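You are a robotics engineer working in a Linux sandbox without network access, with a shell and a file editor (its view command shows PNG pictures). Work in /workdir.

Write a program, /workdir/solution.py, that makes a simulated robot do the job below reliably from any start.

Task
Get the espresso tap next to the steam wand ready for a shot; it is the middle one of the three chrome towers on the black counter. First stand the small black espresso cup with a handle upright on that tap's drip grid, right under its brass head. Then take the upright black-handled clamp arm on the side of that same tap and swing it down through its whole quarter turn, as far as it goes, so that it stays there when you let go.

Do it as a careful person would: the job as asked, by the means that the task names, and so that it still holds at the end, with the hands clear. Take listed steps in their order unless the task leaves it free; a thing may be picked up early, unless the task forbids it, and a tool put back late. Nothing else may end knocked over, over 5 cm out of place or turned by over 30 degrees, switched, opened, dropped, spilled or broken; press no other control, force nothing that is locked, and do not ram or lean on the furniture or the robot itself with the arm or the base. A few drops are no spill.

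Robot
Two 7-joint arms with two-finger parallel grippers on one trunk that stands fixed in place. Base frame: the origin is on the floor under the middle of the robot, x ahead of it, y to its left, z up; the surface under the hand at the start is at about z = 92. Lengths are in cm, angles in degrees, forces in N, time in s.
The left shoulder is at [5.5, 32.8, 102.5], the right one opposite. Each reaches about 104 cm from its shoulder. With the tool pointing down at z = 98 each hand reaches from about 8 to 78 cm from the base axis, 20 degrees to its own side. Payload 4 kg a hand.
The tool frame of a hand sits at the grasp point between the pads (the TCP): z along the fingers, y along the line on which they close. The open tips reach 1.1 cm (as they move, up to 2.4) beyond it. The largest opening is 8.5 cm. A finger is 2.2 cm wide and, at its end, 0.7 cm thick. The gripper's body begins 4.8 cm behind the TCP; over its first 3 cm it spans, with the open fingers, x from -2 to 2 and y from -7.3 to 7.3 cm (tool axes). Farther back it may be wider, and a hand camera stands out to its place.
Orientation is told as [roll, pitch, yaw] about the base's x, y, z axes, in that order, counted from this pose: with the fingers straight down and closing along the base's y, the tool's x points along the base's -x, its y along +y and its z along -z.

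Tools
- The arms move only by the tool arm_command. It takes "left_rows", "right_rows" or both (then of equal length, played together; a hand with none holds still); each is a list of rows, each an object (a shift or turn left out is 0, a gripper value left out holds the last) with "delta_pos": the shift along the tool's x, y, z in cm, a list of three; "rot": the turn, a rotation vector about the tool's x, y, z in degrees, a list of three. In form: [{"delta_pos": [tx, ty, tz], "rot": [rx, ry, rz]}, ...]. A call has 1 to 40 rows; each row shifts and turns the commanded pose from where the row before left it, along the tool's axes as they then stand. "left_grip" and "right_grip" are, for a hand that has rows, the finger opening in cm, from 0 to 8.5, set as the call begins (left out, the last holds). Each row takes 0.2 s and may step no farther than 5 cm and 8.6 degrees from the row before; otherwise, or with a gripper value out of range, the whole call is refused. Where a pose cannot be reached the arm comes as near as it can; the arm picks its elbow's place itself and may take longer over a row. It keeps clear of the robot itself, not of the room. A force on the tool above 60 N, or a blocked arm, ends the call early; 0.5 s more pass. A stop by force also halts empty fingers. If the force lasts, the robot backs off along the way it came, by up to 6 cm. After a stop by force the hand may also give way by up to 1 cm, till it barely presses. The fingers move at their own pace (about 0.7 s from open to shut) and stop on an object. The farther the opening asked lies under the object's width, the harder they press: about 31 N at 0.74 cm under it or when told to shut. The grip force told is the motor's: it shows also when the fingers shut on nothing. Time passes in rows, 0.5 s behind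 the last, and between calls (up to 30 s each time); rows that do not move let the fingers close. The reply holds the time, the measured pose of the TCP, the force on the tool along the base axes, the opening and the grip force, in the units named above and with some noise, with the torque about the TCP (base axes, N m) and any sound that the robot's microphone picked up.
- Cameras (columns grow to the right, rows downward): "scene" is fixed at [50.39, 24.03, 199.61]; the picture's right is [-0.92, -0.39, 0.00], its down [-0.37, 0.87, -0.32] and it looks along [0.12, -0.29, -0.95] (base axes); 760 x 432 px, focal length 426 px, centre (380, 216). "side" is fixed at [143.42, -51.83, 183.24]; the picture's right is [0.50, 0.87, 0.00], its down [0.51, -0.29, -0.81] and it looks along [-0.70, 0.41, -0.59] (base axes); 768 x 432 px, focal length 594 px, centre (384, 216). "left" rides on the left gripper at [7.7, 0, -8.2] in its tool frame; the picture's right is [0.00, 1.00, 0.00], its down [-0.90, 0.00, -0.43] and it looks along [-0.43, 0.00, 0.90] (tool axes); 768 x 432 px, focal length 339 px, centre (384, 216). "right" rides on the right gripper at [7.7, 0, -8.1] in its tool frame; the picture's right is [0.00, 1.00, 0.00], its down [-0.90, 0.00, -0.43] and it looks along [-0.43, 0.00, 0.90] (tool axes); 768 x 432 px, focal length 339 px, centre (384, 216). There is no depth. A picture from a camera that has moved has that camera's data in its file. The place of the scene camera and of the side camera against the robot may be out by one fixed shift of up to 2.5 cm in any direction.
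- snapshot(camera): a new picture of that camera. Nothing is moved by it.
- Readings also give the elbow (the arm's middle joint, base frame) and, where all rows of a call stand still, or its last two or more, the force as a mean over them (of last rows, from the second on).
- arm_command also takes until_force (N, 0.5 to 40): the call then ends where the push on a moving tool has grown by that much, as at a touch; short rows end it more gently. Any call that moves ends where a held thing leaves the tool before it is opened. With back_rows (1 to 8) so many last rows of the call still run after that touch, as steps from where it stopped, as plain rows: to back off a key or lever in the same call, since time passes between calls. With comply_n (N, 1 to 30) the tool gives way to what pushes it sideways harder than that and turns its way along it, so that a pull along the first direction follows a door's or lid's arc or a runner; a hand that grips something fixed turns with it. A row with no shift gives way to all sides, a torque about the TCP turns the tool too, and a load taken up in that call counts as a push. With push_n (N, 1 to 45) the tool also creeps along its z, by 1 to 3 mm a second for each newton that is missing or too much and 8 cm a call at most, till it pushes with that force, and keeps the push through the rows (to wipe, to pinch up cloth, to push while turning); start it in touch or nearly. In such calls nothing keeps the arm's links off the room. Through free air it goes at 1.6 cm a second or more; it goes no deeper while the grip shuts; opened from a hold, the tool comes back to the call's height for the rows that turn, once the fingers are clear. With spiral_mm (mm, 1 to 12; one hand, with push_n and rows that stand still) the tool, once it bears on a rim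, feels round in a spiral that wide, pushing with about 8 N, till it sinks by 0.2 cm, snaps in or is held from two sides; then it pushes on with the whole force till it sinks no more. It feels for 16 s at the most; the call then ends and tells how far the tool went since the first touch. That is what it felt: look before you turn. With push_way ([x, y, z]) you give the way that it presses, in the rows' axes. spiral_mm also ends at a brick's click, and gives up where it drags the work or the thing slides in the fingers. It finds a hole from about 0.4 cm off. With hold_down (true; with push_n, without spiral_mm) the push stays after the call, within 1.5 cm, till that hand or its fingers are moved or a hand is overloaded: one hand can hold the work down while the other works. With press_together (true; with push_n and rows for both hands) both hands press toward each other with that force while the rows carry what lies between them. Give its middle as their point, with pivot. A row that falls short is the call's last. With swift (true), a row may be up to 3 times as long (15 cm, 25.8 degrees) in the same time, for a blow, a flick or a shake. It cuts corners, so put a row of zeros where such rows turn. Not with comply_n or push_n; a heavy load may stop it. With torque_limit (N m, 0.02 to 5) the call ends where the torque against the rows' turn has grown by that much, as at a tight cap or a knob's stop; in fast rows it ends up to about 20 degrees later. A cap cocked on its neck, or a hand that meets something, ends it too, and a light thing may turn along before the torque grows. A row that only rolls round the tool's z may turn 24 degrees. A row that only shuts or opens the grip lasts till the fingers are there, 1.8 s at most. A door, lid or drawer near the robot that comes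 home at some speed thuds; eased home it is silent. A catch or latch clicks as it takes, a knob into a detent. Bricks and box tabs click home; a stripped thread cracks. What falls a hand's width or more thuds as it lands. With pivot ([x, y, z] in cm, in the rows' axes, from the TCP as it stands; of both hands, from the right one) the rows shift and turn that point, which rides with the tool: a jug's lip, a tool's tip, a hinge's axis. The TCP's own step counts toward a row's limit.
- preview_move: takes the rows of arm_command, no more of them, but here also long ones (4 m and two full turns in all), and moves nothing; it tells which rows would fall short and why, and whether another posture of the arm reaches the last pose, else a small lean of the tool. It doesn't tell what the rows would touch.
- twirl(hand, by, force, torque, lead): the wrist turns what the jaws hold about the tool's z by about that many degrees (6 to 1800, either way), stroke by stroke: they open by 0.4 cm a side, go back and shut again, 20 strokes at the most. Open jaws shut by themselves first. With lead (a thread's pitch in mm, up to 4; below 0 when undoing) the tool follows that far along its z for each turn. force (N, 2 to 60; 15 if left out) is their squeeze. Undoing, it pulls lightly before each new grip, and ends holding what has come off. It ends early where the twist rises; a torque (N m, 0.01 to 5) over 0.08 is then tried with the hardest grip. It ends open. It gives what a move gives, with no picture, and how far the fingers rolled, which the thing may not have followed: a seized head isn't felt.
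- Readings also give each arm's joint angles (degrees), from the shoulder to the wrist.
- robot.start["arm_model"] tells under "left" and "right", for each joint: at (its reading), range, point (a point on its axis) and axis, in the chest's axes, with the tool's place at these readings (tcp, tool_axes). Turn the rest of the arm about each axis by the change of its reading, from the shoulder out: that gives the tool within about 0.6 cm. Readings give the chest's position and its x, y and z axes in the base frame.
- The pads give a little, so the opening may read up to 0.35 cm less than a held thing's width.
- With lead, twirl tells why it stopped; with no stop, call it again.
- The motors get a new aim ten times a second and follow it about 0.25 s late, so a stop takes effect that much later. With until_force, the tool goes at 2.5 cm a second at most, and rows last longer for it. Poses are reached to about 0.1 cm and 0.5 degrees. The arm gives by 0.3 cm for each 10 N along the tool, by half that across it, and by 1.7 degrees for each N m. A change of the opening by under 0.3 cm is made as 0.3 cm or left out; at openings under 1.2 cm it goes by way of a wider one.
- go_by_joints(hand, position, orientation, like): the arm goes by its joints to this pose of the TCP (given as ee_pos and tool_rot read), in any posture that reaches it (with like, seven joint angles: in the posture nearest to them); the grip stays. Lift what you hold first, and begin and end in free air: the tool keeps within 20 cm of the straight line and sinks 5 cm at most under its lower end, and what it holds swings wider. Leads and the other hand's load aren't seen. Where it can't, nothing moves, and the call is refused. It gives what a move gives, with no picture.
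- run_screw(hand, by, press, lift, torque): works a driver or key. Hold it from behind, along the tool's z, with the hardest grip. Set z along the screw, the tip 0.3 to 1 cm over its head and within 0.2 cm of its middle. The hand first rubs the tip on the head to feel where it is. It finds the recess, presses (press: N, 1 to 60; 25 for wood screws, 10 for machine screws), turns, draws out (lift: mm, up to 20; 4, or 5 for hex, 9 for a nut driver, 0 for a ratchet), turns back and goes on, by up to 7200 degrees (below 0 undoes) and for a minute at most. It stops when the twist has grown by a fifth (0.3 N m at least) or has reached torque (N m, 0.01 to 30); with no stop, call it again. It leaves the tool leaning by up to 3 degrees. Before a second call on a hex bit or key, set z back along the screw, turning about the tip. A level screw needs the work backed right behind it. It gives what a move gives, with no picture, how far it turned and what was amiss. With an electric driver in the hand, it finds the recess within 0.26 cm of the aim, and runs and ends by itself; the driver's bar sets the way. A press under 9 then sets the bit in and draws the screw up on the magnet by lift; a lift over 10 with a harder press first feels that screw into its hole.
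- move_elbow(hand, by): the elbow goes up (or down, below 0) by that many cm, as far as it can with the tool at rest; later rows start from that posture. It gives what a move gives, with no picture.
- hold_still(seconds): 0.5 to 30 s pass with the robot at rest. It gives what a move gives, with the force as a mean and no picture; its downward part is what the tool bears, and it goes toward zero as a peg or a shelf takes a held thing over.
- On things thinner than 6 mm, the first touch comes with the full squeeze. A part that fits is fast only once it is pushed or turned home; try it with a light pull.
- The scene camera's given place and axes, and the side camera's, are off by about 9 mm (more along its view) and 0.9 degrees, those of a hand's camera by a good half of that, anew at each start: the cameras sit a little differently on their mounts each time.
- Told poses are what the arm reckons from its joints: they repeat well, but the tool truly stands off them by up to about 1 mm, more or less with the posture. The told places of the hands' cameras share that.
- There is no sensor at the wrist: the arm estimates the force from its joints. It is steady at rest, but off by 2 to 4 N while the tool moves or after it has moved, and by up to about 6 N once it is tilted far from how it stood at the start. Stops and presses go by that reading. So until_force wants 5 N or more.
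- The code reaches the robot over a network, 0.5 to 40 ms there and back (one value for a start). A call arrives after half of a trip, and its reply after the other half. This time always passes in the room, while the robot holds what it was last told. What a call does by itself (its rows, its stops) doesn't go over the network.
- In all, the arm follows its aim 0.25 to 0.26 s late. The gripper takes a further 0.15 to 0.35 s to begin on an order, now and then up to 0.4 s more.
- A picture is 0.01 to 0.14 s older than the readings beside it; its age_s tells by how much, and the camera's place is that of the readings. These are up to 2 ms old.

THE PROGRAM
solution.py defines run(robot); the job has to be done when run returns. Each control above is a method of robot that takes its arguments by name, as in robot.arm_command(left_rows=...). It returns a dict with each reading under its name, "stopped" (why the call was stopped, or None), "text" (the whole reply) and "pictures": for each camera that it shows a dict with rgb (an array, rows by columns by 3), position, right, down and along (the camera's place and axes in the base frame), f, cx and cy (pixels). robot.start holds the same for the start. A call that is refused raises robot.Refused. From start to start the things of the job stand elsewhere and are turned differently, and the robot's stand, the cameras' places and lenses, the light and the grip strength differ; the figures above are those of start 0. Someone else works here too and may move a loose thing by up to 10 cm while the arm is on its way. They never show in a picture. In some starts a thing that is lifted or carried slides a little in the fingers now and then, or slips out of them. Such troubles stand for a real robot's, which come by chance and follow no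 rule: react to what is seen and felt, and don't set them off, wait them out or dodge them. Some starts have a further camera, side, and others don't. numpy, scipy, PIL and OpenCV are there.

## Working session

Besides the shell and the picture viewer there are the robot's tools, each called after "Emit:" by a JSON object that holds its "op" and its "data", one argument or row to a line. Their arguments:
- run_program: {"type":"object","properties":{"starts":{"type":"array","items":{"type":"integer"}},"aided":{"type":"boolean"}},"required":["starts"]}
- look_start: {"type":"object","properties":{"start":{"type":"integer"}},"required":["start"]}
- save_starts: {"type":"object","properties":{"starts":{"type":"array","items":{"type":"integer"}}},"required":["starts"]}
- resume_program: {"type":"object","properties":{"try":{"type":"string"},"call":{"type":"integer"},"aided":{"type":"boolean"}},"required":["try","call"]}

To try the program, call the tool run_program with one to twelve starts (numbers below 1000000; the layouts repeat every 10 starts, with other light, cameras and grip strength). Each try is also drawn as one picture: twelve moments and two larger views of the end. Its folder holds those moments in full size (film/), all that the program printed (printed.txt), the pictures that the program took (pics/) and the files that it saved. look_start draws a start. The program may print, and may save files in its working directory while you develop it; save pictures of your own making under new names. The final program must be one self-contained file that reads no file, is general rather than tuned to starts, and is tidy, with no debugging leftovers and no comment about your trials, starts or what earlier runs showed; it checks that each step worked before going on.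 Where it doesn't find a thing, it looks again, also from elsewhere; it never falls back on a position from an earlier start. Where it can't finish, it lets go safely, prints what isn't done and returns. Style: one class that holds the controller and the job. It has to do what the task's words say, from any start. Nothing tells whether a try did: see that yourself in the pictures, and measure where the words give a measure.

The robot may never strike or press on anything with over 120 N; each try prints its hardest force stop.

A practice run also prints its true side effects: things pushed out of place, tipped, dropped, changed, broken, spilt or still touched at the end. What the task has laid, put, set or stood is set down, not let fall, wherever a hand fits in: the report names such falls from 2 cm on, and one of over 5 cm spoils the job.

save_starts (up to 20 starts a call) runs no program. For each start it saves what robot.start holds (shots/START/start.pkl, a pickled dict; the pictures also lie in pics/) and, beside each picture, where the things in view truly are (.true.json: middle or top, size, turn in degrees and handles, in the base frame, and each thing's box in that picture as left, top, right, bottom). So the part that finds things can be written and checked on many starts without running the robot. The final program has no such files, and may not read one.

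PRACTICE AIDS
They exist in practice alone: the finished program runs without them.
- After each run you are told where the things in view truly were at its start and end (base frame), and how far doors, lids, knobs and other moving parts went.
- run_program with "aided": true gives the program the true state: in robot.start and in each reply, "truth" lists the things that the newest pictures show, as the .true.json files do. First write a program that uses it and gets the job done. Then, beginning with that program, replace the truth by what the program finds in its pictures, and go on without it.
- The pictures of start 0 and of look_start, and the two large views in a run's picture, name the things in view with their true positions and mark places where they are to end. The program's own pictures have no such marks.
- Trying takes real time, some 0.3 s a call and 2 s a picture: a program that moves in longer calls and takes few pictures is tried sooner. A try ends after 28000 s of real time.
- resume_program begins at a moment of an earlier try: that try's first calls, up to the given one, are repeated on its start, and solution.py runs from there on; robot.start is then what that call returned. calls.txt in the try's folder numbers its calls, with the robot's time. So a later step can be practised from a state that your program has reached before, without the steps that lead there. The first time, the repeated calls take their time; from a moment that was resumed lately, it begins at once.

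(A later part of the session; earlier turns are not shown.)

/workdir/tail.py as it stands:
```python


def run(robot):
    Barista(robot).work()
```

View /workdir/v/a.png

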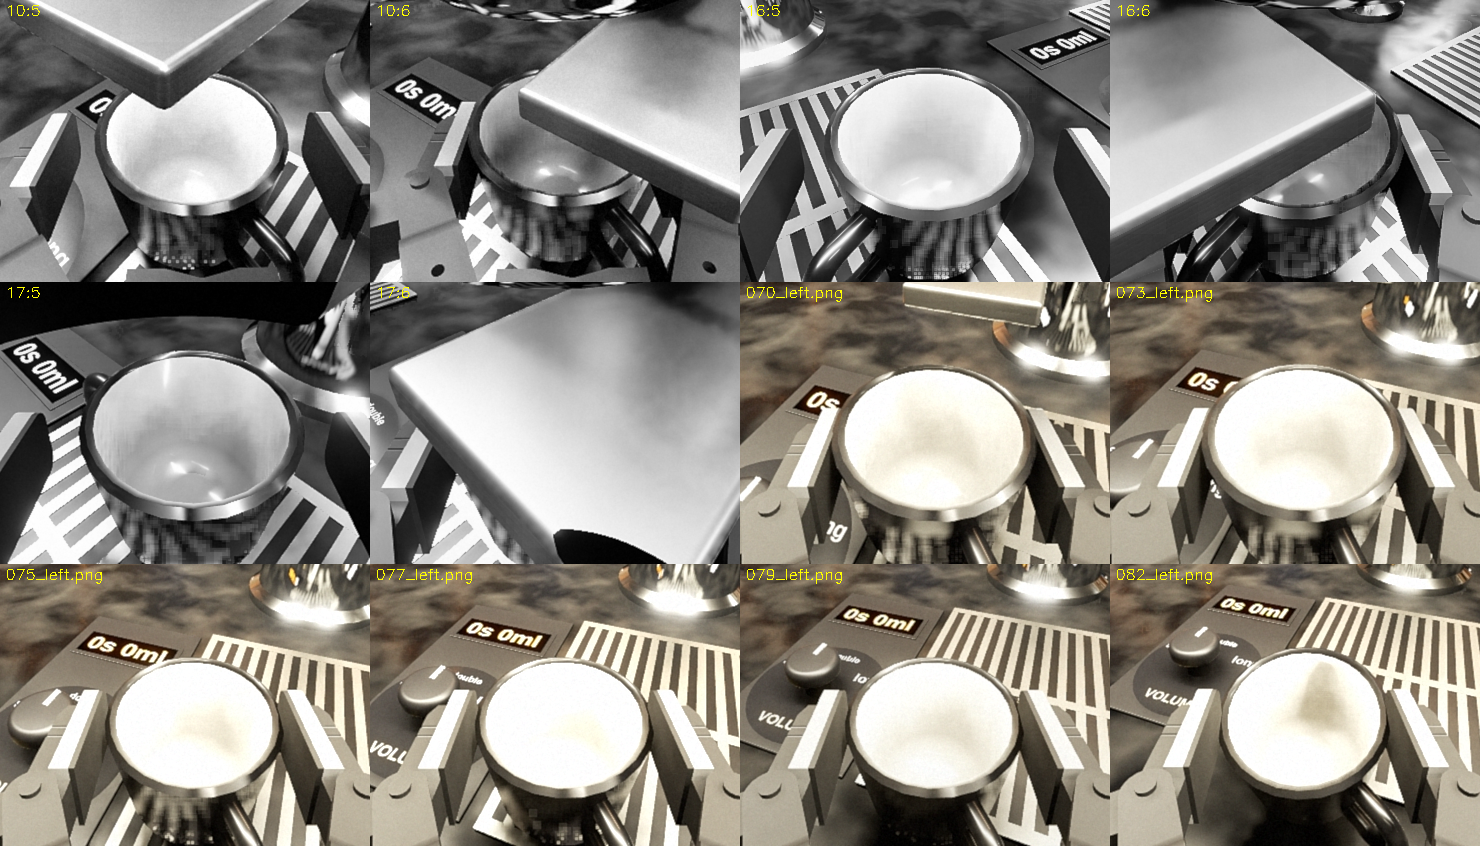

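```bash
cd /workdir; grep -v "go_by" runs/009_start10/log.txt | sed -n '/plan_lever/,$p' | cut -c1-170; for s in 10 16 17; do grep -h "CUP\|plan_cup" runs/009_start$s/log.txt | cut -c1-100; done; grep -c go_by runs/009_start1?/log.txt; grep -ho "like err [0-9.]*" runs/009_start1?/log.txt | sort -k3 -n | tail -4
```

```text
>> plan_lever {'hold': (35, 40, 0.7)} t=70 cpu=0.1 lever 0.0
  72.1 arm_c r 4 [63.23, -15.72, 102.2] F[1.6, 0.6, -0.8] o4.52 g0.0 q[8, 34, 12, 130, 40, -72, -16]   
>> travel True t=85 cpu=0.1 
look right ok 13 bar [73.12 -8.55 92.36  0.11] mount [-0.35  0.31 -1.08 -0.42  0.6   0.23]
  90.4 arm_c r 18 [75.41, -14.99, 124.53] F[0.2, 0.1, -0.4] o4.52 g0.0 q[26, 30, 44, 56, 124, -66, -139]   
  92.5 arm_c r 4 [75.28, -14.96, 124.65] F[-2.8, 0.8, 2.4] o1.48 g23.7 q[26, 30, 44, 56, 123, -65, -138]   
>> take_lever True t=92 cpu=0.0 lever 0.0
  94.8 arm_c r 9 [72.71, -14.94, 124.66] F[2.3, 2.3, 1.0] o1.48 g23.7 q[33, 18, 39, 81, 115, -41, -111]   
  97.2 arm_c r 9 [69.99, -14.86, 123.77] F[2.3, 4.9, 2.6] o1.48 g23.7 q[31, 12, 30, 101, 75, -28, -57]   
  99.5 arm_c r 9 [67.75, -14.8, 121.98] F[0.7, 4.0, 4.1] o1.48 g23.5 q[36, 15, 37, 116, 37, -47, -8]   
  101.8 arm_c r 9 [66.27, -14.76, 119.57] F[-1.2, 4.6, 4.4] o1.48 g24.3 q[36, 27, 38, 126, 22, -76, 12]   
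  103.0 arm_c r 3 [66.04, -14.75, 119.0] F[-3.7, 4.8, 4.1] o1.48 g23.6 q[36, 30, 38, 127, 20, -83, 15]   ['heard: click']
  104.1 arm_c r 3 [65.98, -14.76, 118.82] F[0.6, 4.9, 9.1] o1.48 g23.4 q[35, 32, 38, 127, 20, -86, 16]   
  105.0 arm_c r 2 [66.0, -14.75, 118.84] F[-2.1, 5.8, 3.5] o1.48 g24.2 q[35, 31, 38, 127, 20, -84, 16]   
>> pull_lever True t=105 cpu=0.0 lever 84.1
  107.8 arm_c r 4 [65.99, -14.75, 118.85] F[1.7, 1.4, -0.3] o3.8 g0.1 q[35, 31, 38, 127, 20, -84, 16]   
  110.1 arm_c r 9 [58.41, -19.05, 116.71] F[1.7, 1.2, 1.0] o3.8 g0.0 q[30, 29, 39, 142, 26, -98, 20]   
  114.2 arm_c r 18 [66.19, -14.98, 118.8] F[1.5, 0.6, -1.4] o3.8 g0.0 q[35, 30, 37, 126, 20, -81, 15]   
  116.2 arm_c r 4 [66.18, -14.84, 118.78] F[0.8, 3.1, -1.5] o1.48 g23.4 q[35, 30, 37, 127, 20, -81, 16]   
>> take_lever True t=116 cpu=0.0 lever 84.1
  117.9 arm_c r 4 [66.17, -15.03, 118.77] F[2.8, 0.6, -1.7] o3.8 g0.1 q[35, 30, 37, 127, 20, -81, 15]   
  120.4 arm_c r 10 [58.29, -18.96, 117.01] F[2.3, 0.9, -0.5] o3.8 g0.1 q[31, 27, 40, 142, 26, -96, 19]   
>> swing_lever None t=120 cpu=0.3 lever 84.1
CUP True (array([ 0.39, 37.97]), -105.0, 0.1) [([73.1, 28.4, 95.1], -107.0, 0)]
CUP True (array([ 0.49, 38.01]), -105.0, 1.6) [([73.1, 28.4, 95.1], -107.0, 0)]
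CUP True (array([ 0.34, 37.93]), -108.0, 2.5) [([73.1, 28.4, 95.1], -107.0, 0)]
>> plan_cup {'yaw': 40, 'depth': 0.7} t=23 cpu=0.3 
CUP True (array([ 0.42, 37.97]), -108.0, 3.4) [([73.1, 28.4, 95.1], -107.0, 0)]
CUP True (array([ 0.58, 38.04]), -108.0, 5.2) [([73.1, 28.4, 95.1], -107.0, 0)]
CUP True (array([ 0.63, 37.98]), -108.0, 5.6) [([73.1, 28.4, 95.1], -107.0, 0)]
CUP True (array([0.17, 0.14]), -114.0, 0.7) [([72.7, -9.4, 95.1], -115.0, 0)]
CUP True (array([-4.74, 27.87]), 117.0, 1.4) [([67.9, 60.4, 95.1], 115.0, 0)]
CUP True (array([-4.62, 27.76]), 117.0, 2.5) [([67.9, 60.4, 95.1], 115.0, 0)]
CUP True (array([-4.73, 27.87]), 117.0, 3.7) [([67.9, 60.4, 95.1], 115.0, 0)]
>> plan_cup {'yaw': -30, 'depth': 0.7} t=56 cpu=0.3 
CUP True (array([-4.77, 27.96]), 114.0, 4.6) [([67.9, 60.4, 95.1], 115.0, 0)]
CUP True (array([-4.76, 27.97]), 114.0, 6.3) [([67.9, 60.4, 95.1], 115.0, 0)]
CUP True (array([-4.65, 27.89]), 114.0, 7.1) [([67.9, 60.4, 95.1], 115.0, 0)]
CUP True (array([ 0.29, -0.19]), 111.0, 0.7) [([72.9, 32.4, 95.1], 111.0, 0)]
CUP False None [([75.1, 63.8, 95.1], 97.0, 0)]
CUP True (array([ 2.35, 31.31]), 102.0, 0.3) [([75.1, 63.8, 95.1], 97.0, 0)]
CUP True (array([ 2.3 , 31.24]), 102.0, 2.1) [([75.1, 63.8, 95.1], 97.0, 0)]
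CUP True (array([ 2.22, 31.18]), 99.0, 3.9) [([75.1, 63.8, 95.1], 97.0, 0)]
>> plan_cup {'yaw': 45, 'depth': 1.1} t=60 cpu=0.4 
CUP True (array([ 2.2, 31.2]), 99.0, 4.1) [([75.1, 63.8, 95.1], 97.0, 0)]
CUP True (array([ 2.17, 31.2 ]), 99.0, 4.4) [([75.1, 63.8, 95.1], 97.0, 0)]
CUP True (array([ 2.24, 31.26]), 99.0, 4.3) [([75.1, 63.8, 95.1], 97.0, 0)]
CUP True (array([0.17, 0.01]), 96.0, 0.3) [([73.0, 32.6, 95.1], 97.0, 0)]
runs/009_start10/log.txt:13
runs/009_start11/log.txt:44
runs/009_start16/log.txt:29
runs/009_start17/log.txt:29
like err 9.7
like err 9.9
like err 10.7
like err 10.9
```

```bash
cd /workdir; ls; cat mk.sh; wc -l core.py rest.py job.py tail.py dev.py; cat core.py
```

```text
cal.py
calpics.pkl
cf.py
core.py
core_old.py
corefull.py
dev.py
exp1.py
exp2.py
hg.py
hv.py
job.py
lib.py
mk.sh
mont.py
pics
rest.py
rest_old.py
runs
shots
solution.py
start0
t1.py
t2.py
t3.py
t4.py
t5.py
t6.py
t7.py
tail.py
v
wire.py
zoom.py
cd /workdir; cat core.py rest.py job.py > corefull.py
if [ "$1" = final ]; then cat corefull.py tail.py > solution.py; else cat corefull.py dev.py > solution.py; fi
python3 -c "import solution"
  402 core.py
  270 rest.py
  188 job.py
    4 tail.py
   48 dev.py
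  912 total
"""Stand the espresso cup under the middle tap, then swing that tap's clamp arm down.

Lengths are in cm and angles in degrees. All planning is done in the bar frame: its origin
lies on the middle tap's drip grid right under the brass head, x points to the towers, z up.
"""
from itertools import product
from types import SimpleNamespace

import cv2
import numpy as np
from scipy.interpolate import CubicSpline
from scipy.optimize import least_squares
from scipy.spatial.transform import Rotation

HANDS = ("left", "right")
DOWN = np.diag([-1.0, 1.0, -1.0])  # the tool's axes at roll = pitch = yaw = 0
OPEN = 8.5

# The espresso bar.
GRID_HEIGHT = 92.3
GRIDS = ((-2.0, 32.0), (-2.0, 0.0), (-2.0, -19.5))
RIB_PITCH = 13 / 12
LEVER_PIVOT = np.array([1.0, -6.2, 24.2])
LEVER_LEAN, LEVER_TRAVEL, LEVER_HOLD = 12.0, 85.0, 7.7

# The cup, and how it is held.
CUP_RADIUS, CUP_HEIGHT, CUP_HANDLE = 3.1, 5.55, 5.5
LINING_RADIUS, LINING_HEIGHT = 2.85, 5.35
HANDLE_LINE = ((2.9, 4.37), (3.6, 4.5), (4.4, 4.4), (4.85, 3.9), (4.95, 3.3), (4.65, 2.6), (4.0, 2.0),
               (3.2, 1.65), (2.5, 1.6))  # radius and height along the middle of the handle's tube
DIRECTIONS = np.arange(0, 360, 3.0)
HOLD_HEIGHT, HOLD_DIP, LIFT = 4.4, 9.0, 1.3


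def tap_solids(y):
    return [
        (-4.6, 3.9, y + 2.2, y + 5.1, 11.7, 12.3, 0), (-4.6, 3.9, y - 5.1, y - 2.2, 11.7, 12.3, 0),  # rails
        (-2.2, 3.9, y - 5.2, y + 5.2, 11.7, 22.5, 0),  # fork
        (0, 0, y, y, 17.2, 28.5, 4.6), (0, 0, y, y, 28, 30.6, 1.3),  # head
        (-10.6, 0, y - 1.2, y + 1.2, 28.7, 31.1, 0),  # paddle
        (-0.1, 2.1, y - 7.2, y, 23.1, 25.3, 0),  # hub of the clamp arm
        (0, 16, y - 2.5, y + 2.5, 20, 27, 0), (16.5, 16.5, y, y, 0, 32, 5.5),  # tower
        (-5.8, -5.8, y + 12, y + 12, 0, 2.6, 1.6),  # dial
    ]


# Solids are (x from, x to, y from, y to, z from, z to, radius added all round in x and y).
SOLIDS = tap_solids(0) + tap_solids(32) + [
    (1, 3, 25.8, 25.8, 24, 34, 0.9),  # the other tap's clamp arm
    (0, 0, 0, 0, 12.2, 15.4, 3.7), (-16.3, 0, -1.35, 1.35, 12.5, 15.2, 0),  # portafilter
    (0, 0, -19.5, -19.5, 9, 39.5, 1.9), (0, 16, -20.5, -19.5, 14, 32, 3.5),  # steam wand and tower
    (-5.8, -5.8, -31.5, -31.5, 0, 2.6, 1.6),  # steam dial
    (-14, -11, -46.5, -44, 0, 10, 5), (-35, 40, -90, -52, 0, 8, 0),  # jug, saucers
    (-24, 5, 51, 58, 0, 9, 0), (-50, -5, 49, 58, 0, 3, 0),  # where tamper and spare portafilter may be
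    (-50, 40, 59, 200, 0, 75, 0),  # where the grinder may be
]


class Unfinished(Exception):
    """A step could not be done."""


def turn(axis, angle):
    return Rotation.from_euler(axis, angle, degrees=True).as_matrix()


def unit(vector):
    return vector / np.linalg.norm(vector, axis=-1, keepdims=True)


def heading(angle):
    angle = np.radians(angle)
    return np.stack([np.cos(angle), np.sin(angle), 0 * angle], -1)


def wrap(angle):
    return (angle + 180) % 360 - 180


def aim(yaw, dip):
    """Tool axes with the fingers pointing to yaw, dip below level, and the camera on top."""
    return turn("z", yaw) @ turn("y", dip) @ np.array([[0.0, 0, 1], [0, -1, 0], [1, 0, 0]])


def route(poses, step=1.5, swing=3.0):
    """Places and axes of the tool in small steps along straight legs through these poses."""
    places, axes = [poses[0][0]], [poses[0][1]]
    for (p0, r0), (p1, r1) in zip(poses, poses[1:]):
        spin = Rotation.from_matrix(r0.T @ r1).as_rotvec(degrees=True)
        count = int(max(np.linalg.norm(p1 - p0) / step, np.linalg.norm(spin) / swing)) + 1
        share = np.arange(1, count + 1)[:, None] / count
        places += list(p0 + share * (p1 - p0))
        axes += list(r0 @ Rotation.from_rotvec(share * spin, degrees=True).as_matrix())
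    return np.array(places), np.array(axes)


def shifted(pose, back=0.0, up=0.0):
    """The pose drawn back along its fingers and raised."""
    return pose[0] - back * pose[1][:, 2] + (0, 0, up), pose[1]


def fingertip(opening):
    """How far the tips reach beyond the TCP."""
    return 2.4 - 5.7 + np.sqrt(5.7 ** 2 - (opening / 2 - 0.55) ** 2)


def hand_balls(opening):
    """Balls (x, y, z, radius in the tool frame) that fill gripper, cameras and wrist."""
    half, tip = opening / 2, fingertip(opening)
    outer = np.linspace((half + 2.4, tip - 5), (5.3 + 0.11 * opening, -6.1 - 0.31 * opening), 5)
    inner = np.linspace((half + 0.8, tip - 4.5), (1.3, -7.7), 4)
    balls = []
    for a, b in product((-1, 1), repeat=2):
        balls += [(0.6 * a, b * (half + 0.55), tip - z, 0.55) for z in (0.5, 1.5, 2.5, 3.5)]
        balls += [(0.75 * a, b * y, z, 0.75) for y, z in outer]
        balls += [(1.3 * a, b * y, z, 0.7) for y, z in inner]
    balls += [(0, y, z, 2.0) for y, z in ((0, -6.9), (-2, -8), (2, -8))]
    balls += [(x, y, z, 0.8) for x, y, _ in 4.5 * heading(np.arange(0, 360, 22.5)) for z in (-9, -11.5)]
    balls += [(0, 0, z, 3.85) for z in np.arange(-13, -31, -2.4)]
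    balls += [(x, y, z, 0.75) for y in (-0.7, 0.7)
              for x, z in ((8.3, -9.05), (6.95, -9.65), (8.9, -10.3), (7.5, -10.9))]
    balls += [(5, 0, -11.5, 0.8)]
    balls += [(6, y, z, 1.55) for y in np.linspace(-3.1, 3.1, 5) for z in (-14.3, -15.7)]
    return np.array(balls)


def lever_axis(angle):
    """The direction from the pivot along the clamp arm when it is swung down by this angle."""
    return turn("y", LEVER_LEAN - angle)[:, 2]


def project(camera, points):
    local = (points - camera.place) @ camera.axes
    return camera.middle + camera.f * local[..., :2] / np.maximum(local[..., 2:], 1e-3)


def sample(camera, points):
    """Brightness at points (rows by columns by 3), and whether each is in the picture."""
    pixels = (project(camera, points) - 0.5).clip(-9, 9999).astype(np.float32)
    seen = ((pixels > 0) & (pixels < np.array(camera.grey.shape[::-1]) - 1)).all(-1)
    return cv2.remap(camera.grey, pixels[..., 0], pixels[..., 1], cv2.INTER_LINEAR) * seen, seen


def sheet(middle, half, cell, height=0.0):
    """A level raster of points; rows run with x and columns with y."""
    xs, ys = (m + cell * np.arange(-round(h / cell), round(h / cell) + 1) for m, h in zip(middle, half))
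    return np.stack(np.meshgrid(xs, ys, [height], indexing="ij"), -1)[:, :, 0]


def grid_pattern(points):
    """The brightness that the drip grids should have at these points."""
    shade = np.full(points.shape[:2], 55.0, np.float32)
    for x, y in GRIDS:
        u, v = abs(points[..., 0] - x), abs(points[..., 1] - y)
        slot = (u > 0.4) & (u < 7.8) & (v < 6.4) & (abs(v % RIB_PITCH - RIB_PITCH / 2) < 0.265)
        shade[(u < 8.5) & (v < 6.8) & ~slot] = 200
    return shade


def ribs(image, cell, contrast):
    """1 on bright ribs that run with x and are spaced like those of a drip grid, else 0."""
    image = cv2.blur(image, (1, 7))
    half = round(RIB_PITCH / 2 / cell)
    beside = np.maximum(np.roll(image, half, 1), np.roll(image, -half, 1))
    return np.clip((image - beside) / (image + 20) / contrast - 0.3, 0, 1)


class Barista:
    """The controller and the job."""

    def __init__(self, robot):
        self.robot = robot
        self.readings = robot.start
        self.arms = {hand: self.read_arm(hand) for hand in HANDS}
        self.bar = np.array([0.0, 0.0, GRID_HEIGHT, 0.0])  # x, y, z and yaw in the base frame
        self.mounts = {hand: np.zeros(6) for hand in HANDS}
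        self.views = []
        self.solids = np.array(SOLIDS, float)
        self.hand = None
        self.cup = None
        self.holding = False
        self.lever_angle = 0.0

    # ---- Kinematics ----

    def read_arm(self, hand):
        model = self.readings["arm_model"][hand]
        chest, origin = np.array(self.readings["chest axes"]).T, np.array(self.readings["chest position"])
        axes = unit(np.array(model["axis"]) @ chest.T)
        return SimpleNamespace(
            at=np.array(model["at"]), limits=np.array(model["range"]).T, axes=axes,
            cross=np.cross(np.eye(3), axes[:, None]), points=np.array(model["point"]) @ chest.T + origin,
            tcp=chest @ model["tcp"] + origin,
            tool=Rotation.from_matrix(chest @ np.array(model["tool_axes"]).T).as_matrix())

    def joints(self, hand):
        return np.array(self.readings[f"{hand}_joint angles"])

    def opening(self, hand):
        return self.readings[f"{hand}_opening"]

    def pose(self, hand):
        back = turn("z", -self.bar[3])
        return (back @ (self.readings[f"{hand}_ee_pos"] - self.bar[:3]),
                back @ turn("xyz", self.readings[f"{hand}_tool_rot"]) @ DOWN)

    def forward(self, hand, postures):
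        """Tool places, tool axes, joint places and joint axes for rows of joint angles."""
        arm, count = self.arms[hand], len(postures)
        rotation = np.tile(turn("z", -self.bar[3]), (count, 1, 1))
        shift = -rotation @ self.bar[:3]
        angles = np.radians(postures - arm.at)[:, :, None, None]
        steps = np.eye(3) + np.sin(angles) * arm.cross + (1 - np.cos(angles)) * (arm.cross @ arm.cross)
        points, axes = np.empty((2, count, 7, 3))
        for i in range(7):
            points[:, i], axes[:, i] = rotation @ arm.points[i] + shift, rotation @ arm.axes[i]
            rotation = rotation @ steps[:, i]
            shift = points[:, i] - rotation @ arm.points[i]
        return rotation @ arm.tcp + shift, rotation @ arm.tool, points, axes

    def inverse(self, hand, postures, pose, rounds, fixed=()):
        """Bring postures to a pose by the least joint motion, as the arm does; also their misses."""
        low, high = self.arms[hand].limits
        for _ in range(rounds):
            place, tool, points, axes = self.forward(hand, postures)
            miss = np.c_[pose[0] - place, 30 * Rotation.from_matrix(pose[1] @ tool.swapaxes(1, 2)).as_rotvec()]
            slopes = np.concatenate([np.cross(axes, place[:, None] - points), 30 * axes], 2)
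            slopes[:, list(fixed)] = 0
            change = np.degrees(slopes @ np.linalg.solve(
                slopes.swapaxes(1, 2) @ slopes + np.eye(6), miss[..., None]))[..., 0]
            change /= np.maximum(1, abs(change).max(1, keepdims=True) / 20)
            postures = np.clip(postures + change, low + 2.5, high - 2.5)
        return postures, np.linalg.norm(miss, axis=1)

    def postures(self, hand, pose):
        """Postures with a raised elbow that reach a pose, the most natural first."""
        wrist = shifted(pose, back=31)[0] - self.forward(hand, self.joints(hand)[None])[2][0, 1]
        if not 25.5 < np.linalg.norm(wrist) < 72:
            return np.empty((0, 7))
        base = (np.degrees(np.arctan2(wrist[1], wrist[0])) + self.bar[3]) * self.arms[hand].axes[0, 2]
        seeds = np.array([(base, 40, swivel, 100, 0, -50, 0) for swivel in (0, 20, -20, 45, -45)], float)
        found, miss = self.inverse(hand, seeds, pose, 25, fixed=[2])
        return found[miss < 0.05]

    # ---- Clearance ----

    def gap(self, middles, radii, solids=()):
        """For each row of balls, their least distance from the counter and what stands on it."""
        solids = np.vstack([self.solids, *solids])
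        low, high, rounding = solids[:, 0:6:2], solids[:, 1:6:2], solids[:, 6]
        every = middles.reshape(-1, 3)
        near = ((low - 16 < every.max(0)) & (high + 16 > every.min(0))).all(1)
        out = np.maximum(low[near] - middles[..., None, :], middles[..., None, :] - high[near]).clip(0)
        flat = (np.hypot(out[..., 0], out[..., 1]) - rounding[near]).clip(0)
        distance = np.minimum(np.hypot(flat, out[..., 2]).min(-1, initial=99), middles[..., 2] + 0.3)
        return (distance - radii).min(-1)

    def loose_solids(self, cup=True, lever=True):
        """The cup where it was last seen and the clamp arm as it now stands."""
        solids = []
        if cup and self.cup is not None and not self.holding:
            x, y, _ = self.cup.place
            solids.append((x, x, y, y, 0, CUP_HEIGHT, CUP_HANDLE))
        if lever:
            for reach in (3, 5, 7, 9):
                x, y, z = LEVER_PIVOT + reach * lever_axis(self.lever_angle)
                solids.append((x, x, y, y, z - 1, z + 1, 1))
        return solids

    def hand_gaps(self, path, opening, solids=(), load=()):
        balls = np.vstack([hand_balls(opening), *load])
        return self.gap(path[0][:, None] + balls[:, :3] @ path[1].swapaxes(1, 2), balls[:, 3], solids)

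    def arm_balls(self, hand, postures):
        """Balls along upper arm, forearm and hand."""
        place, _, points, _ = self.forward(hand, postures)
        ends = points[:, 1], points[:, 3], points[:, 5], place
        middles = [a + (b - a) * s for a, b in zip(ends, ends[1:]) for s in np.arange(1, 7) / 6]
        return np.stack(middles, 1), np.array([4.8] * 5 + [6.0] + [4.2] * 5 + [5.2] + [4.5] * 2 + [8.0] * 4)

    def arm_gaps(self, hand, postures):
        """Least distance of the links from the room, and of the whole arm from the parked one."""
        middles, radii = self.arm_balls(hand, postures)
        other = HANDS[hand == "left"]
        theirs, their_radii = self.arm_balls(other, self.arms[other].at[None])
        between = np.linalg.norm(middles[:, :, None] - theirs[0], axis=-1) - radii[:, None] - their_radii
        return np.minimum(self.gap(middles[:, 2:12], radii[2:12]), between.min((1, 2)))

    def rehearse(self, hand, postures, path):
        """Those postures from which the arm follows a path freely, and where each ends."""
        starts, trail = postures, []
        for pose in zip(*path):
            if not len(starts):
                return starts, postures
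            postures, miss = self.inverse(hand, postures, pose, 3)
            good = (miss < 0.15) & (abs(postures[:, 5]) > 12) & (postures[:, 3] > 15)
            starts, postures = starts[good], postures[good]
            trail = [earlier[good] for earlier in trail] + [postures]
        good = np.array([self.arm_gaps(hand, own).min() > 1.2 for own in np.stack(trail, 1)], bool)
        return starts[good], postures[good]

    # ---- Planning ----

    @staticmethod
    def cup_pose(place, yaw, depth, up=0.0):
        """The tool's pose with the axis of a cup at this place depth beyond the TCP."""
        return shifted((np.array([place[0], place[1], HOLD_HEIGHT]), aim(yaw, HOLD_DIP)), depth, up)

    @staticmethod
    def approach(grasp):
        """The poses from free air to a grasp on the cup."""
        return [shifted(grasp, 12, 3.5), shifted(grasp, 6.5, 0.5), grasp]

    def handle_room(self, yaw, depth):
        """The room to expect between the hand and the cup's handle, by all that was seen of it."""
        odds = np.exp((self.cup.votes - self.cup.votes.max()) / 0.25)
        along, across, _ = heading(abs(wrap(DIRECTIONS - yaw))).T
        beyond = along * CUP_RADIUS - across * (fingertip(2 * CUP_RADIUS) - depth) - 0.5
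        between = np.minimum(OPEN / 2 - 0.4 - across * CUP_HANDLE, 5.1 + depth + along * CUP_HANDLE)
        return odds @ np.where(along > 0, beyond, between).clip(-1, 0.7) / odds.sum()

    def grasps(self):
        """Ways to take the cup from the side, as (yaw, depth), the roomiest first."""
        rated = []
        for yaw, depth in product(range(-70, 75, 5), (0.7, 1.1, 1.4)):
            path = route(self.approach(self.cup_pose(self.cup.place, yaw, depth)))
            gap = self.hand_gaps(path, OPEN, self.loose_solids(cup=False)).min()
            if gap > 0.45:
                rated.append((min(gap, 1.0) + self.handle_room(yaw, depth) - 0.5 * depth - abs(yaw - 20) / 400,
                              yaw, depth))
        return [way[1:] for way in sorted(rated, reverse=True)]

    def carries(self, place, yaw, depth):
        """Low paths for the held cup: out from its place, along the front, in under the head."""
        grasp = self.cup_pose(place, yaw, depth)
        load = [(*(place + (0, 0, 3.9) - grasp[0]) @ grasp[1], 3.4)]
        solids = self.loose_solids(cup=False)

        def at(x, y, facing, lift=LIFT):
            return self.cup_pose((x, y), facing, depth, lift)

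        def gap(poses, opening=2 * CUP_RADIUS, held=load):
            return min(1.0, self.hand_gaps(route(poses), opening, solids, held).min())

        finals = {facing: gap(self.approach(at(0, 0, facing, 0)), OPEN, ()) for facing in (-35, 35, 45, 55)}
        rated = []
        for lane in (-15.0, -18.0):
            out = max(0, place[0] - lane)
            exits = [[at(*place[:2], yaw, lift), at(place[0] - out, place[1] - out * np.tan(np.radians(slant * yaw)), yaw)]
                     for lift, slant in product((LIFT, LIFT / 2), (0.7, 0.35, 1, 0))]
            leave = max(exits, key=gap)
            for facing, free in finals.items():
                entries = [[at(lane, lane * np.tan(np.radians(slant * facing)), facing), at(0, 0, facing)]
                           for slant in (0.7, 0.35, 1, 0)]
                enter = max(entries, key=gap)
                least = min(free, gap(leave), gap(enter))
                for bend in (0, 25, -25) if least > 0.4 else ():
                    x, y, _ = (leave[1][0] + enter[0][0]) / 2
                    poses = leave + [at(min(x, lane), y, (yaw + facing) / 2 + bend)] + enter
                    rated.append((least - abs(facing - yaw) / 400 - abs(bend) / 100 + lane / 100, poses))
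        for _, poses in sorted(rated, key=lambda way: -way[0]):
            if gap(poses[1:4]) > 0.7:
                yield poses + self.approach(shifted(poses[-1], up=-LIFT))[::-1]

    def plan_cup(self, hand):
        """A grasp from which this arm can also carry the cup home, with the postures to begin in."""
        out_of_reach = set()
        for yaw, depth in self.grasps():
            if yaw in out_of_reach:
                continue
            approach = self.approach(self.cup_pose(self.cup.place, yaw, depth))
            starts, _ = self.rehearse(hand, self.postures(hand, approach[0]), route(approach))
            if not len(starts):
                out_of_reach.add(yaw)
                continue
            for poses in self.carries(self.cup.place, yaw, depth):
                able, _ = self.rehearse(hand, starts, route(approach + poses, 2.5, 5))
                if len(able):
                    return SimpleNamespace(yaw=yaw, depth=depth, postures=able)
                out_of_reach.add(yaw)
        return None

    @staticmethod
    def lever_pose(angle, yaw, dip, follow):
        """The pose that holds the clamp arm at this angle; the hand follows a share of its turn."""
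        along = lever_axis(angle)
        fingers = turn("y", -follow * angle) @ aim(yaw, dip)[:, 2]
        closing = unit(np.cross(fingers, along))
        return LEVER_PIVOT + LEVER_HOLD * along - 0.7 * fingers, np.c_[np.cross(closing, fingers), closing, fingers]

    def plan_lever(self, hand):
        """How this arm can hold the clamp arm through its swing, turning with it as far as it can."""
        solids = self.loose_solids(lever=False)
        for follow, yaw, dip in product((0.7, 0.55, 0.4, 0.2), (25, 35, 18), (40, 30, 50, 20)):
            swing = [self.lever_pose(a, yaw, dip, follow) for a in np.linspace(self.lever_angle, LEVER_TRAVEL + 5, 16)]
            come, leave = [shifted(swing[0], 9), swing[0]], [swing[-1], shifted(swing[-1], 9)]
            if min(self.hand_gaps(route(poses), opening, solids).min()
                   for poses, opening in ((come, 4.5), (swing, 1.5), (leave, 3.5))) > 0.8:
                able, _ = self.rehearse(hand, self.postures(hand, come[0]), route(come + swing + leave, 2.5, 7))
                if len(able):
                    return SimpleNamespace(hold=(yaw, dip, follow), postures=able)
        return None
```

```bash
cd /workdir; cat rest.py
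```

```text
    # ---- Seeing ----

    def camera(self, picture, correction=np.zeros(6), bar=None):
        """A picture's camera in the bar frame, shifted and turned by a correction in its own axes."""
        bar = self.bar if bar is None else bar
        back = turn("z", -bar[3])
        axes = back @ np.column_stack([picture["right"], picture["down"], picture["along"]])
        if "grey" not in picture:
            picture["grey"] = picture["rgb"].astype(np.float32).mean(2)
        return SimpleNamespace(
            place=back @ (picture["position"] - bar[:3]) + axes @ correction[:3],
            axes=axes @ Rotation.from_rotvec(correction[3:], degrees=True).as_matrix(),
            f=picture["f"], middle=np.array([picture["cx"], picture["cy"]]), grey=picture["grey"])

    def spot_bar(self, picture):
        """Rough place of the bar from the three ribbed patches of its drip grids, with a score."""
        cell = RIB_PITCH / 6
        points = sheet((70, 0), (50, 125), cell)
        image, seen = sample(self.camera(picture, bar=np.array([0, 0, GRID_HEIGHT, 0])), points)
        ribbed = cv2.blur(ribs(image, cell, 0.06) * seen, (6, 6))
        ribbed = np.minimum(ribbed, np.minimum(np.roll(ribbed, 6, 1), np.roll(ribbed, -6, 1)))
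        ribbed = np.clip(5 * ribbed[::4, ::4], 0, 1).astype(np.float32)
        ribbed[::8, ::8] += 0.1  # keeps the correlation defined where the picture is blank
        window, best = sheet((-2, 6), (24, 42), 4 * cell), (0, None)
        for yaw in range(-20, 21, 2):
            x, y, _ = np.moveaxis(window @ turn("z", yaw), -1, 0)
            patches = sum((abs(x - gx) < 7.8) & (abs(y - gy) < 5.6) for gx, gy in GRIDS).astype(np.float32)
            _, score, _, (j, i) = cv2.minMaxLoc(cv2.matchTemplate(ribbed, patches, cv2.TM_CCOEFF_NORMED))
            if score > best[0]:
                best = score, np.r_[(points[4 * i, 4 * j] - window[0, 0])[:2], GRID_HEIGHT, yaw]
        return best

    @staticmethod
    def match_grid(camera, middle, half, reach, offset=(0, 0, 0), whole=False):
        """How far a patch of the grid pattern appears from its place, and how well it fits."""
        cell = RIB_PITCH / 12
        points, margin = sheet(middle, half, cell), round(reach / cell)
        wanted = sum(grid_pattern(points + (a, b, 0)) for a, b in product((-cell / 4, cell / 4), repeat=2)) / 4
        wanted = cv2.GaussianBlur(wanted, (0, 0), 1.3)
        wide = sheet(middle, cell * (np.array(points.shape[:2]) // 2 + margin), cell)
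        image, seen = sample(camera, wide + offset)
        if seen[margin:-margin, margin:-margin].mean() < (0.5 if whole else 0.99):
            return np.zeros(3), 0.0
        if whole:
            image, wanted = ribs(image, cell, 0.12), ribs(wanted, cell, 0.12)
            image[::8, ::8] += 0.1
        fit = cv2.matchTemplate(image, wanted, cv2.TM_CCOEFF_NORMED)
        _, score, _, (j, i) = cv2.minMaxLoc(fit)
        if not (0 < i < 2 * margin and 0 < j < 2 * margin):
            return np.zeros(3), 0.0
        di, dj = ((a - c) / (2 * (a - 2 * b + c) - 1e-9) for a, b, c in (fit[i - 1:i + 2, j], fit[i, j - 1:j + 2]))
        return np.array([i + di - margin, j + dj - margin, 0]) * cell + offset, score

    def grid_marks(self, camera, reach):
        """Points of the drip grids and the pixels at which they are seen."""
        points, pixels = [], []
        for grid in GRIDS:
            offset, score = self.match_grid(camera, grid, (9.5, 8.5), reach, whole=True) if reach else (np.zeros(3), 1)
            for dx, dy in product((-7, 0, 7), (-5, 0, 5)) if score > 0.35 else ():
                point = np.array([grid[0] + dx, grid[1] + dy, 0])
                shift, fit = self.match_grid(camera, point[:2], (2.0, 2.2), 0.5, offset)
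                if fit > 0.7:
                    points.append(point)
                    pixels.append(project(camera, point + shift))
        return np.reshape(points, (-1, 3)), np.reshape(pixels, (-1, 2))

    def adjust(self, views):
        """Fit the bar's place, both cameras' mounts and each view's own small error to the marks."""
        def errors(values):
            bar, mounts, own = values[:4], dict(zip(HANDS, values[4:16].reshape(2, 6))), values[16:].reshape(-1, 6)
            seen = [(project(self.camera(view.picture, mounts[view.hand] + extra, bar), view.points) - view.pixels)
                    for view, extra in zip(views, own)]
            return np.concatenate([(bar[2:3] - GRID_HEIGHT) / 0.2, values[4:16] / 0.5, values[16:] / 0.1,
                                   np.concatenate(seen).ravel() / 0.3])

        guess = np.concatenate([self.bar, *self.mounts.values(), *(view.own for view in views)])
        fit = least_squares(errors, guess, loss="soft_l1", f_scale=2.0, max_nfev=25, ftol=1e-4)
        return fit.x, 0.3 * np.sqrt(np.mean(fit.fun[-2 * len(views[-1].points):] ** 2))

    def register(self, hand, picture):
        """The true camera of a hand's picture, from the grids in it; refines bar and mount."""
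        known = sum(view.hand == hand for view in self.views)
        view = SimpleNamespace(hand=hand, picture=picture, own=np.zeros(6))
        camera = self.camera(picture, self.mounts[hand])
        view.points, view.pixels = self.grid_marks(camera, 0 if known > 1 else 2.5 if self.views else 8)
        if len(view.points) < (4 if known > 1 else 7):
            return camera if known else None
        views = self.views[:3] + self.views[3:][-5:] + [view]
        values, error = self.adjust(views)
        if error > 0.8:
            return camera if known else None
        self.views.append(view)
        self.bar, self.mounts = values[:4], dict(zip(HANDS, values[4:16].reshape(2, 6)))
        for each, own in zip(views, values[16:].reshape(-1, 6)):
            each.own = own
        return self.camera(picture, self.mounts[hand] + view.own)

    def look(self, hand):
        """Take a picture with a hand's camera; gives that camera, or None if its place isn't known."""
        self.readings = self.robot.hold_still(seconds=0.5)
        picture = dict(self.robot.snapshot(camera=hand)["pictures"][hand])
        if self.views:
            return self.register(hand, picture)

        def fit(yaw):
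            camera = self.camera(picture, bar=rough + (0, 0, 0, yaw))
            return sum(self.match_grid(camera, grid, (9.5, 8.5), 8, whole=True)[1] for grid in GRIDS)

        rough = self.bar
        self.bar = rough + (0, 0, 0, max(np.arange(-6, 6.1, 1.0), key=fit))
        camera = self.register(hand, picture)
        if camera is None:
            self.bar = rough
        return camera

    @staticmethod
    def fit_lining(camera, guess):
        """How well the cup's white inside fits near a guess (0 if not at all), and its middle in space."""
        rays, radii = heading(np.arange(0, 360, 6.0)), np.arange(1.8, 4.0, 0.04)
        middle, radius = np.array(guess, float), LINING_RADIUS
        for width in (0.8, 0.35):
            image, seen = sample(camera, middle + rays[:, None] * radii[:, None])
            drop = -np.gradient(cv2.GaussianBlur(image, (9, 1), 1.5), axis=1) * (abs(radii - radius) < width)
            sharp = seen.all(1) & (drop.max(1) > 0.02 * np.median(image[:, 0]))
            if sharp.sum() < 30:
                return 0, None
            edge = (middle + rays * radii[drop.argmax(1), None])[sharp, :2]
            fit = least_squares(lambda v: np.linalg.norm(edge - v[:2], axis=1) - v[2],
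                                [*middle[:2], radius], loss="cauchy", f_scale=0.06)
            middle[:2], radius = fit.x[:2], fit.x[2]
        on_circle = (abs(fit.fun) < 0.15).sum()
        if on_circle < 34 or not 2.2 < radius < 3.6:
            return 0, None
        middle = camera.place + (middle - camera.place) * LINING_RADIUS / radius
        toward = np.degrees(np.arctan2(*(camera.place - middle)[1::-1]))
        inside, _ = sample(camera, middle + rays[:, None] * np.linspace(0.3, 2.3, 6)[:, None])
        wall, _ = sample(camera, middle + 2.9 * heading(toward + np.linspace(-50, 50, 11))[:, None]
                         - np.outer((1, 1.6, 2.2, 2.8), (0, 0, 1)))
        white = np.median(inside)
        if np.median(wall) > 0.42 * white or np.percentile(inside, 15) < 0.65 * white:
            return 0, None
        return on_circle, middle

    def find_cup(self, camera):
        """Where the cup stands upright in a picture, or None."""
        points = sheet((-10, 17), (26, 34), 0.15, LINING_HEIGHT)
        image, seen = sample(camera, points)
        shade = np.log(image + 15)
        radius = np.linalg.norm(sheet((0, 0), (3.4, 3.4), 0.15), axis=-1)

        def mean(values, mask):
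            return cv2.filter2D(values.astype(np.float32), -1, mask / mask.sum())

        inside = mean(shade, radius < 2.5)
        spread = np.sqrt((mean(shade ** 2, radius < 2.5) - inside ** 2).clip(0))
        score = (inside - mean(shade, (radius > 3) & (radius < 3.4)) - spread) * (mean(seen, radius < 3.4) > 0.9)
        best, place = 0, None
        for _ in range(14):
            _, peak, _, (j, i) = cv2.minMaxLoc(score)
            score[max(0, i - 15):i + 15, max(0, j - 15):j + 15] = 0
            fit, middle = self.fit_lining(camera, points[i, j]) if peak > 0.1 else (0, None)
            if fit > best:
                scale = (camera.place[2] - LINING_HEIGHT) / (camera.place[2] - middle[2])
                if 0.94 < scale < 1.08:
                    best, place = fit, (camera.place + (middle - camera.place) * scale) * (1, 1, 0)
        return place

    @staticmethod
    def handle_votes(camera, place):
        """For each direction, how well the picture's edges run along a handle that points there."""
        line = CubicSpline(np.linspace(0, 1, len(HANDLE_LINE)), HANDLE_LINE)(np.linspace(0, 1, 25))
        tube = place + heading(DIRECTIONS)[:, None] * line[:, :1] + line[:, 1:] * (0, 0, 1)
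        sight = (tube - place)[..., None, :] + unit(camera.place - tube)[..., None, :] * np.arange(0.2, 9, 0.3)[:, None]
        body = np.interp(sight[..., 2], (0, 2, CUP_HEIGHT), (2.1, 2.8, CUP_RADIUS), right=0)
        visible = (np.hypot(sight[..., 0], sight[..., 1]) > body).all(-1)
        scale = camera.f / np.linalg.norm(place + (0, 0, 3) - camera.place)
        slopes = np.gradient(scale * cv2.GaussianBlur(np.log(camera.grey + 20), (0, 0), max(0.6, 0.05 * scale)))
        pixels = project(camera, tube) - 0.5
        steps = np.gradient(pixels, axis=1)
        along = unit(steps)
        across = along[..., ::-1] * (1, -1)
        fit = 0
        for side in (-1, 1):
            spots = (pixels + side * scale * np.linspace(0.1, 0.45, 4)[:, None, None, None] * across).astype(np.float32)
            slope = np.array([np.dstack([cv2.remap(s.astype(np.float32), spot, None, cv2.INTER_LINEAR)
                                         for s in slopes[::-1]]) for spot in spots])
            crosswise, lengthwise = (((slope * way).sum(-1) ** 2).mean(0) for way in (across, along))
            fit = fit + (crosswise - lengthwise) / (crosswise + lengthwise + 0.06) / 2
        return ((fit - 0.4) * np.linalg.norm(steps, axis=-1) / scale * visible).sum(1)

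    def watch_cup(self, hand):
        """Take a picture and note the cup's place and the signs of its handle; True if it is seen."""
        camera = self.look(hand)
        place = None if camera is None else self.find_cup(camera)
        if place is None:
            return False
        votes = self.handle_votes(camera, place)
        if self.cup is not None and np.linalg.norm(place - self.cup.place) < 0.7:
            votes = votes + self.cup.votes
        self.cup = SimpleNamespace(place=place, votes=votes)
        return True

    # ---- Moving ----

    def follow(self, hand, poses, step=1.5, swing=3.0, start=None, **options):
        """Move the tool straight through poses; True if it got to the last without being stopped."""
        places, axes = route([start or self.pose(hand)] + list(poses), step, swing)
        rows = [{"delta_pos": ((p1 - p0) @ r0).tolist(),
                 "rot": Rotation.from_matrix(r0.T @ r1).as_rotvec(degrees=True).tolist()}
                for p0, p1, r0, r1 in zip(places, places[1:], axes, axes[1:])]
        for first in range(0, len(rows), 40):
            self.readings = self.robot.arm_command(**{f"{hand}_rows": rows[first:first + 40]}, **options)
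            if self.readings["stopped"]:
                return False
        return np.linalg.norm(self.pose(hand)[0] - places[-1]) < 0.8

    def grip(self, hand, opening):
        self.readings = self.robot.arm_command(**{f"{hand}_rows": [{}] * 4, f"{hand}_grip": opening})
        return self.opening(hand)

    def free_between(self, hand, a, b, margin):
        """Whether the arm keeps its distance while its joints turn evenly from a to b."""
        postures = np.linspace(a, b, int(abs(b - a).max() / 4) + 3)
        gaps = np.minimum(self.hand_gaps(self.forward(hand, postures)[:2], self.opening(hand), self.loose_solids()),
                          self.arm_gaps(hand, postures))
        return gaps.min() > max(0.5, min(margin, gaps[0], gaps[-1]) - 0.5)

    def travel(self, hand, goals, margin=4.0):
        """Go by the joints to the first of these postures that has a free way; True if there."""
        for goal in goals:
            now = self.joints(hand)
            middle = (now + goal) / 2
            vias = [middle + (0, -lean, 0, fold, 0, 0, 0) for lean, fold in product((10, 20, 35), (0, 12))]
            vias += [np.array([base, lean, 0, elbow, 0, wrist, 0.0]) for base, lean, elbow, wrist in product(
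                (goal[0], goal[0] / 2, 0), (15, -10), (100, 125), (-30, 25, 65))]
            low, high = self.arms[hand].limits
            vias = sorted(np.clip(vias, low + 5, high - 5), key=lambda via: abs(via - now).sum() + abs(goal - via).sum())
            for stops in [[goal]] + [[via, goal] for via in vias]:
                if all(self.free_between(hand, a, b, margin) for a, b in zip([now] + stops, stops)):
                    if all(self.swing_joints(hand, stop) for stop in stops):
                        return True
                    break
        return False

    def swing_joints(self, hand, goal):
        """Turn the joints to a posture in hops short enough to keep to the way that was checked."""
        now = self.joints(hand)
        hops = np.linspace(now, goal, int(abs(goal - now).max() / 45) + 2)[1:]
        to_base = turn("z", self.bar[3])
        for posture, place, axes in zip(hops, *self.forward(hand, hops)[:2]):
            try:
                self.readings = self.robot.go_by_joints(
                    hand=hand, position=(to_base @ place + self.bar[:3]).tolist(), like=posture.tolist(),
                    orientation=Rotation.from_matrix(to_base @ axes @ DOWN).as_euler("xyz", degrees=True).tolist())
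            except self.robot.Refused:
                return False
            if self.readings["stopped"]:
                return False
        return True

    def view_from(self, hand, target, yaw, distance, margin=3.0):
        """Bring the hand's camera to see a place on the counter from about this direction."""
        for off, farther, height in product((0, 8, -8), (0, 4, -3, 8), (10, 14, 18)):
            pose = np.array([*target[:2], height]) - (distance + farther) * heading(yaw + off), aim(yaw + off, 10)
            if self.hand_gaps((pose[0][None], pose[1][None]), OPEN, self.loose_solids())[0] > margin:
                postures = self.postures(hand, pose)
                if len(postures) and self.travel(hand, postures[self.arm_gaps(hand, postures) > margin][:2], margin):
                    return True
        return False
```

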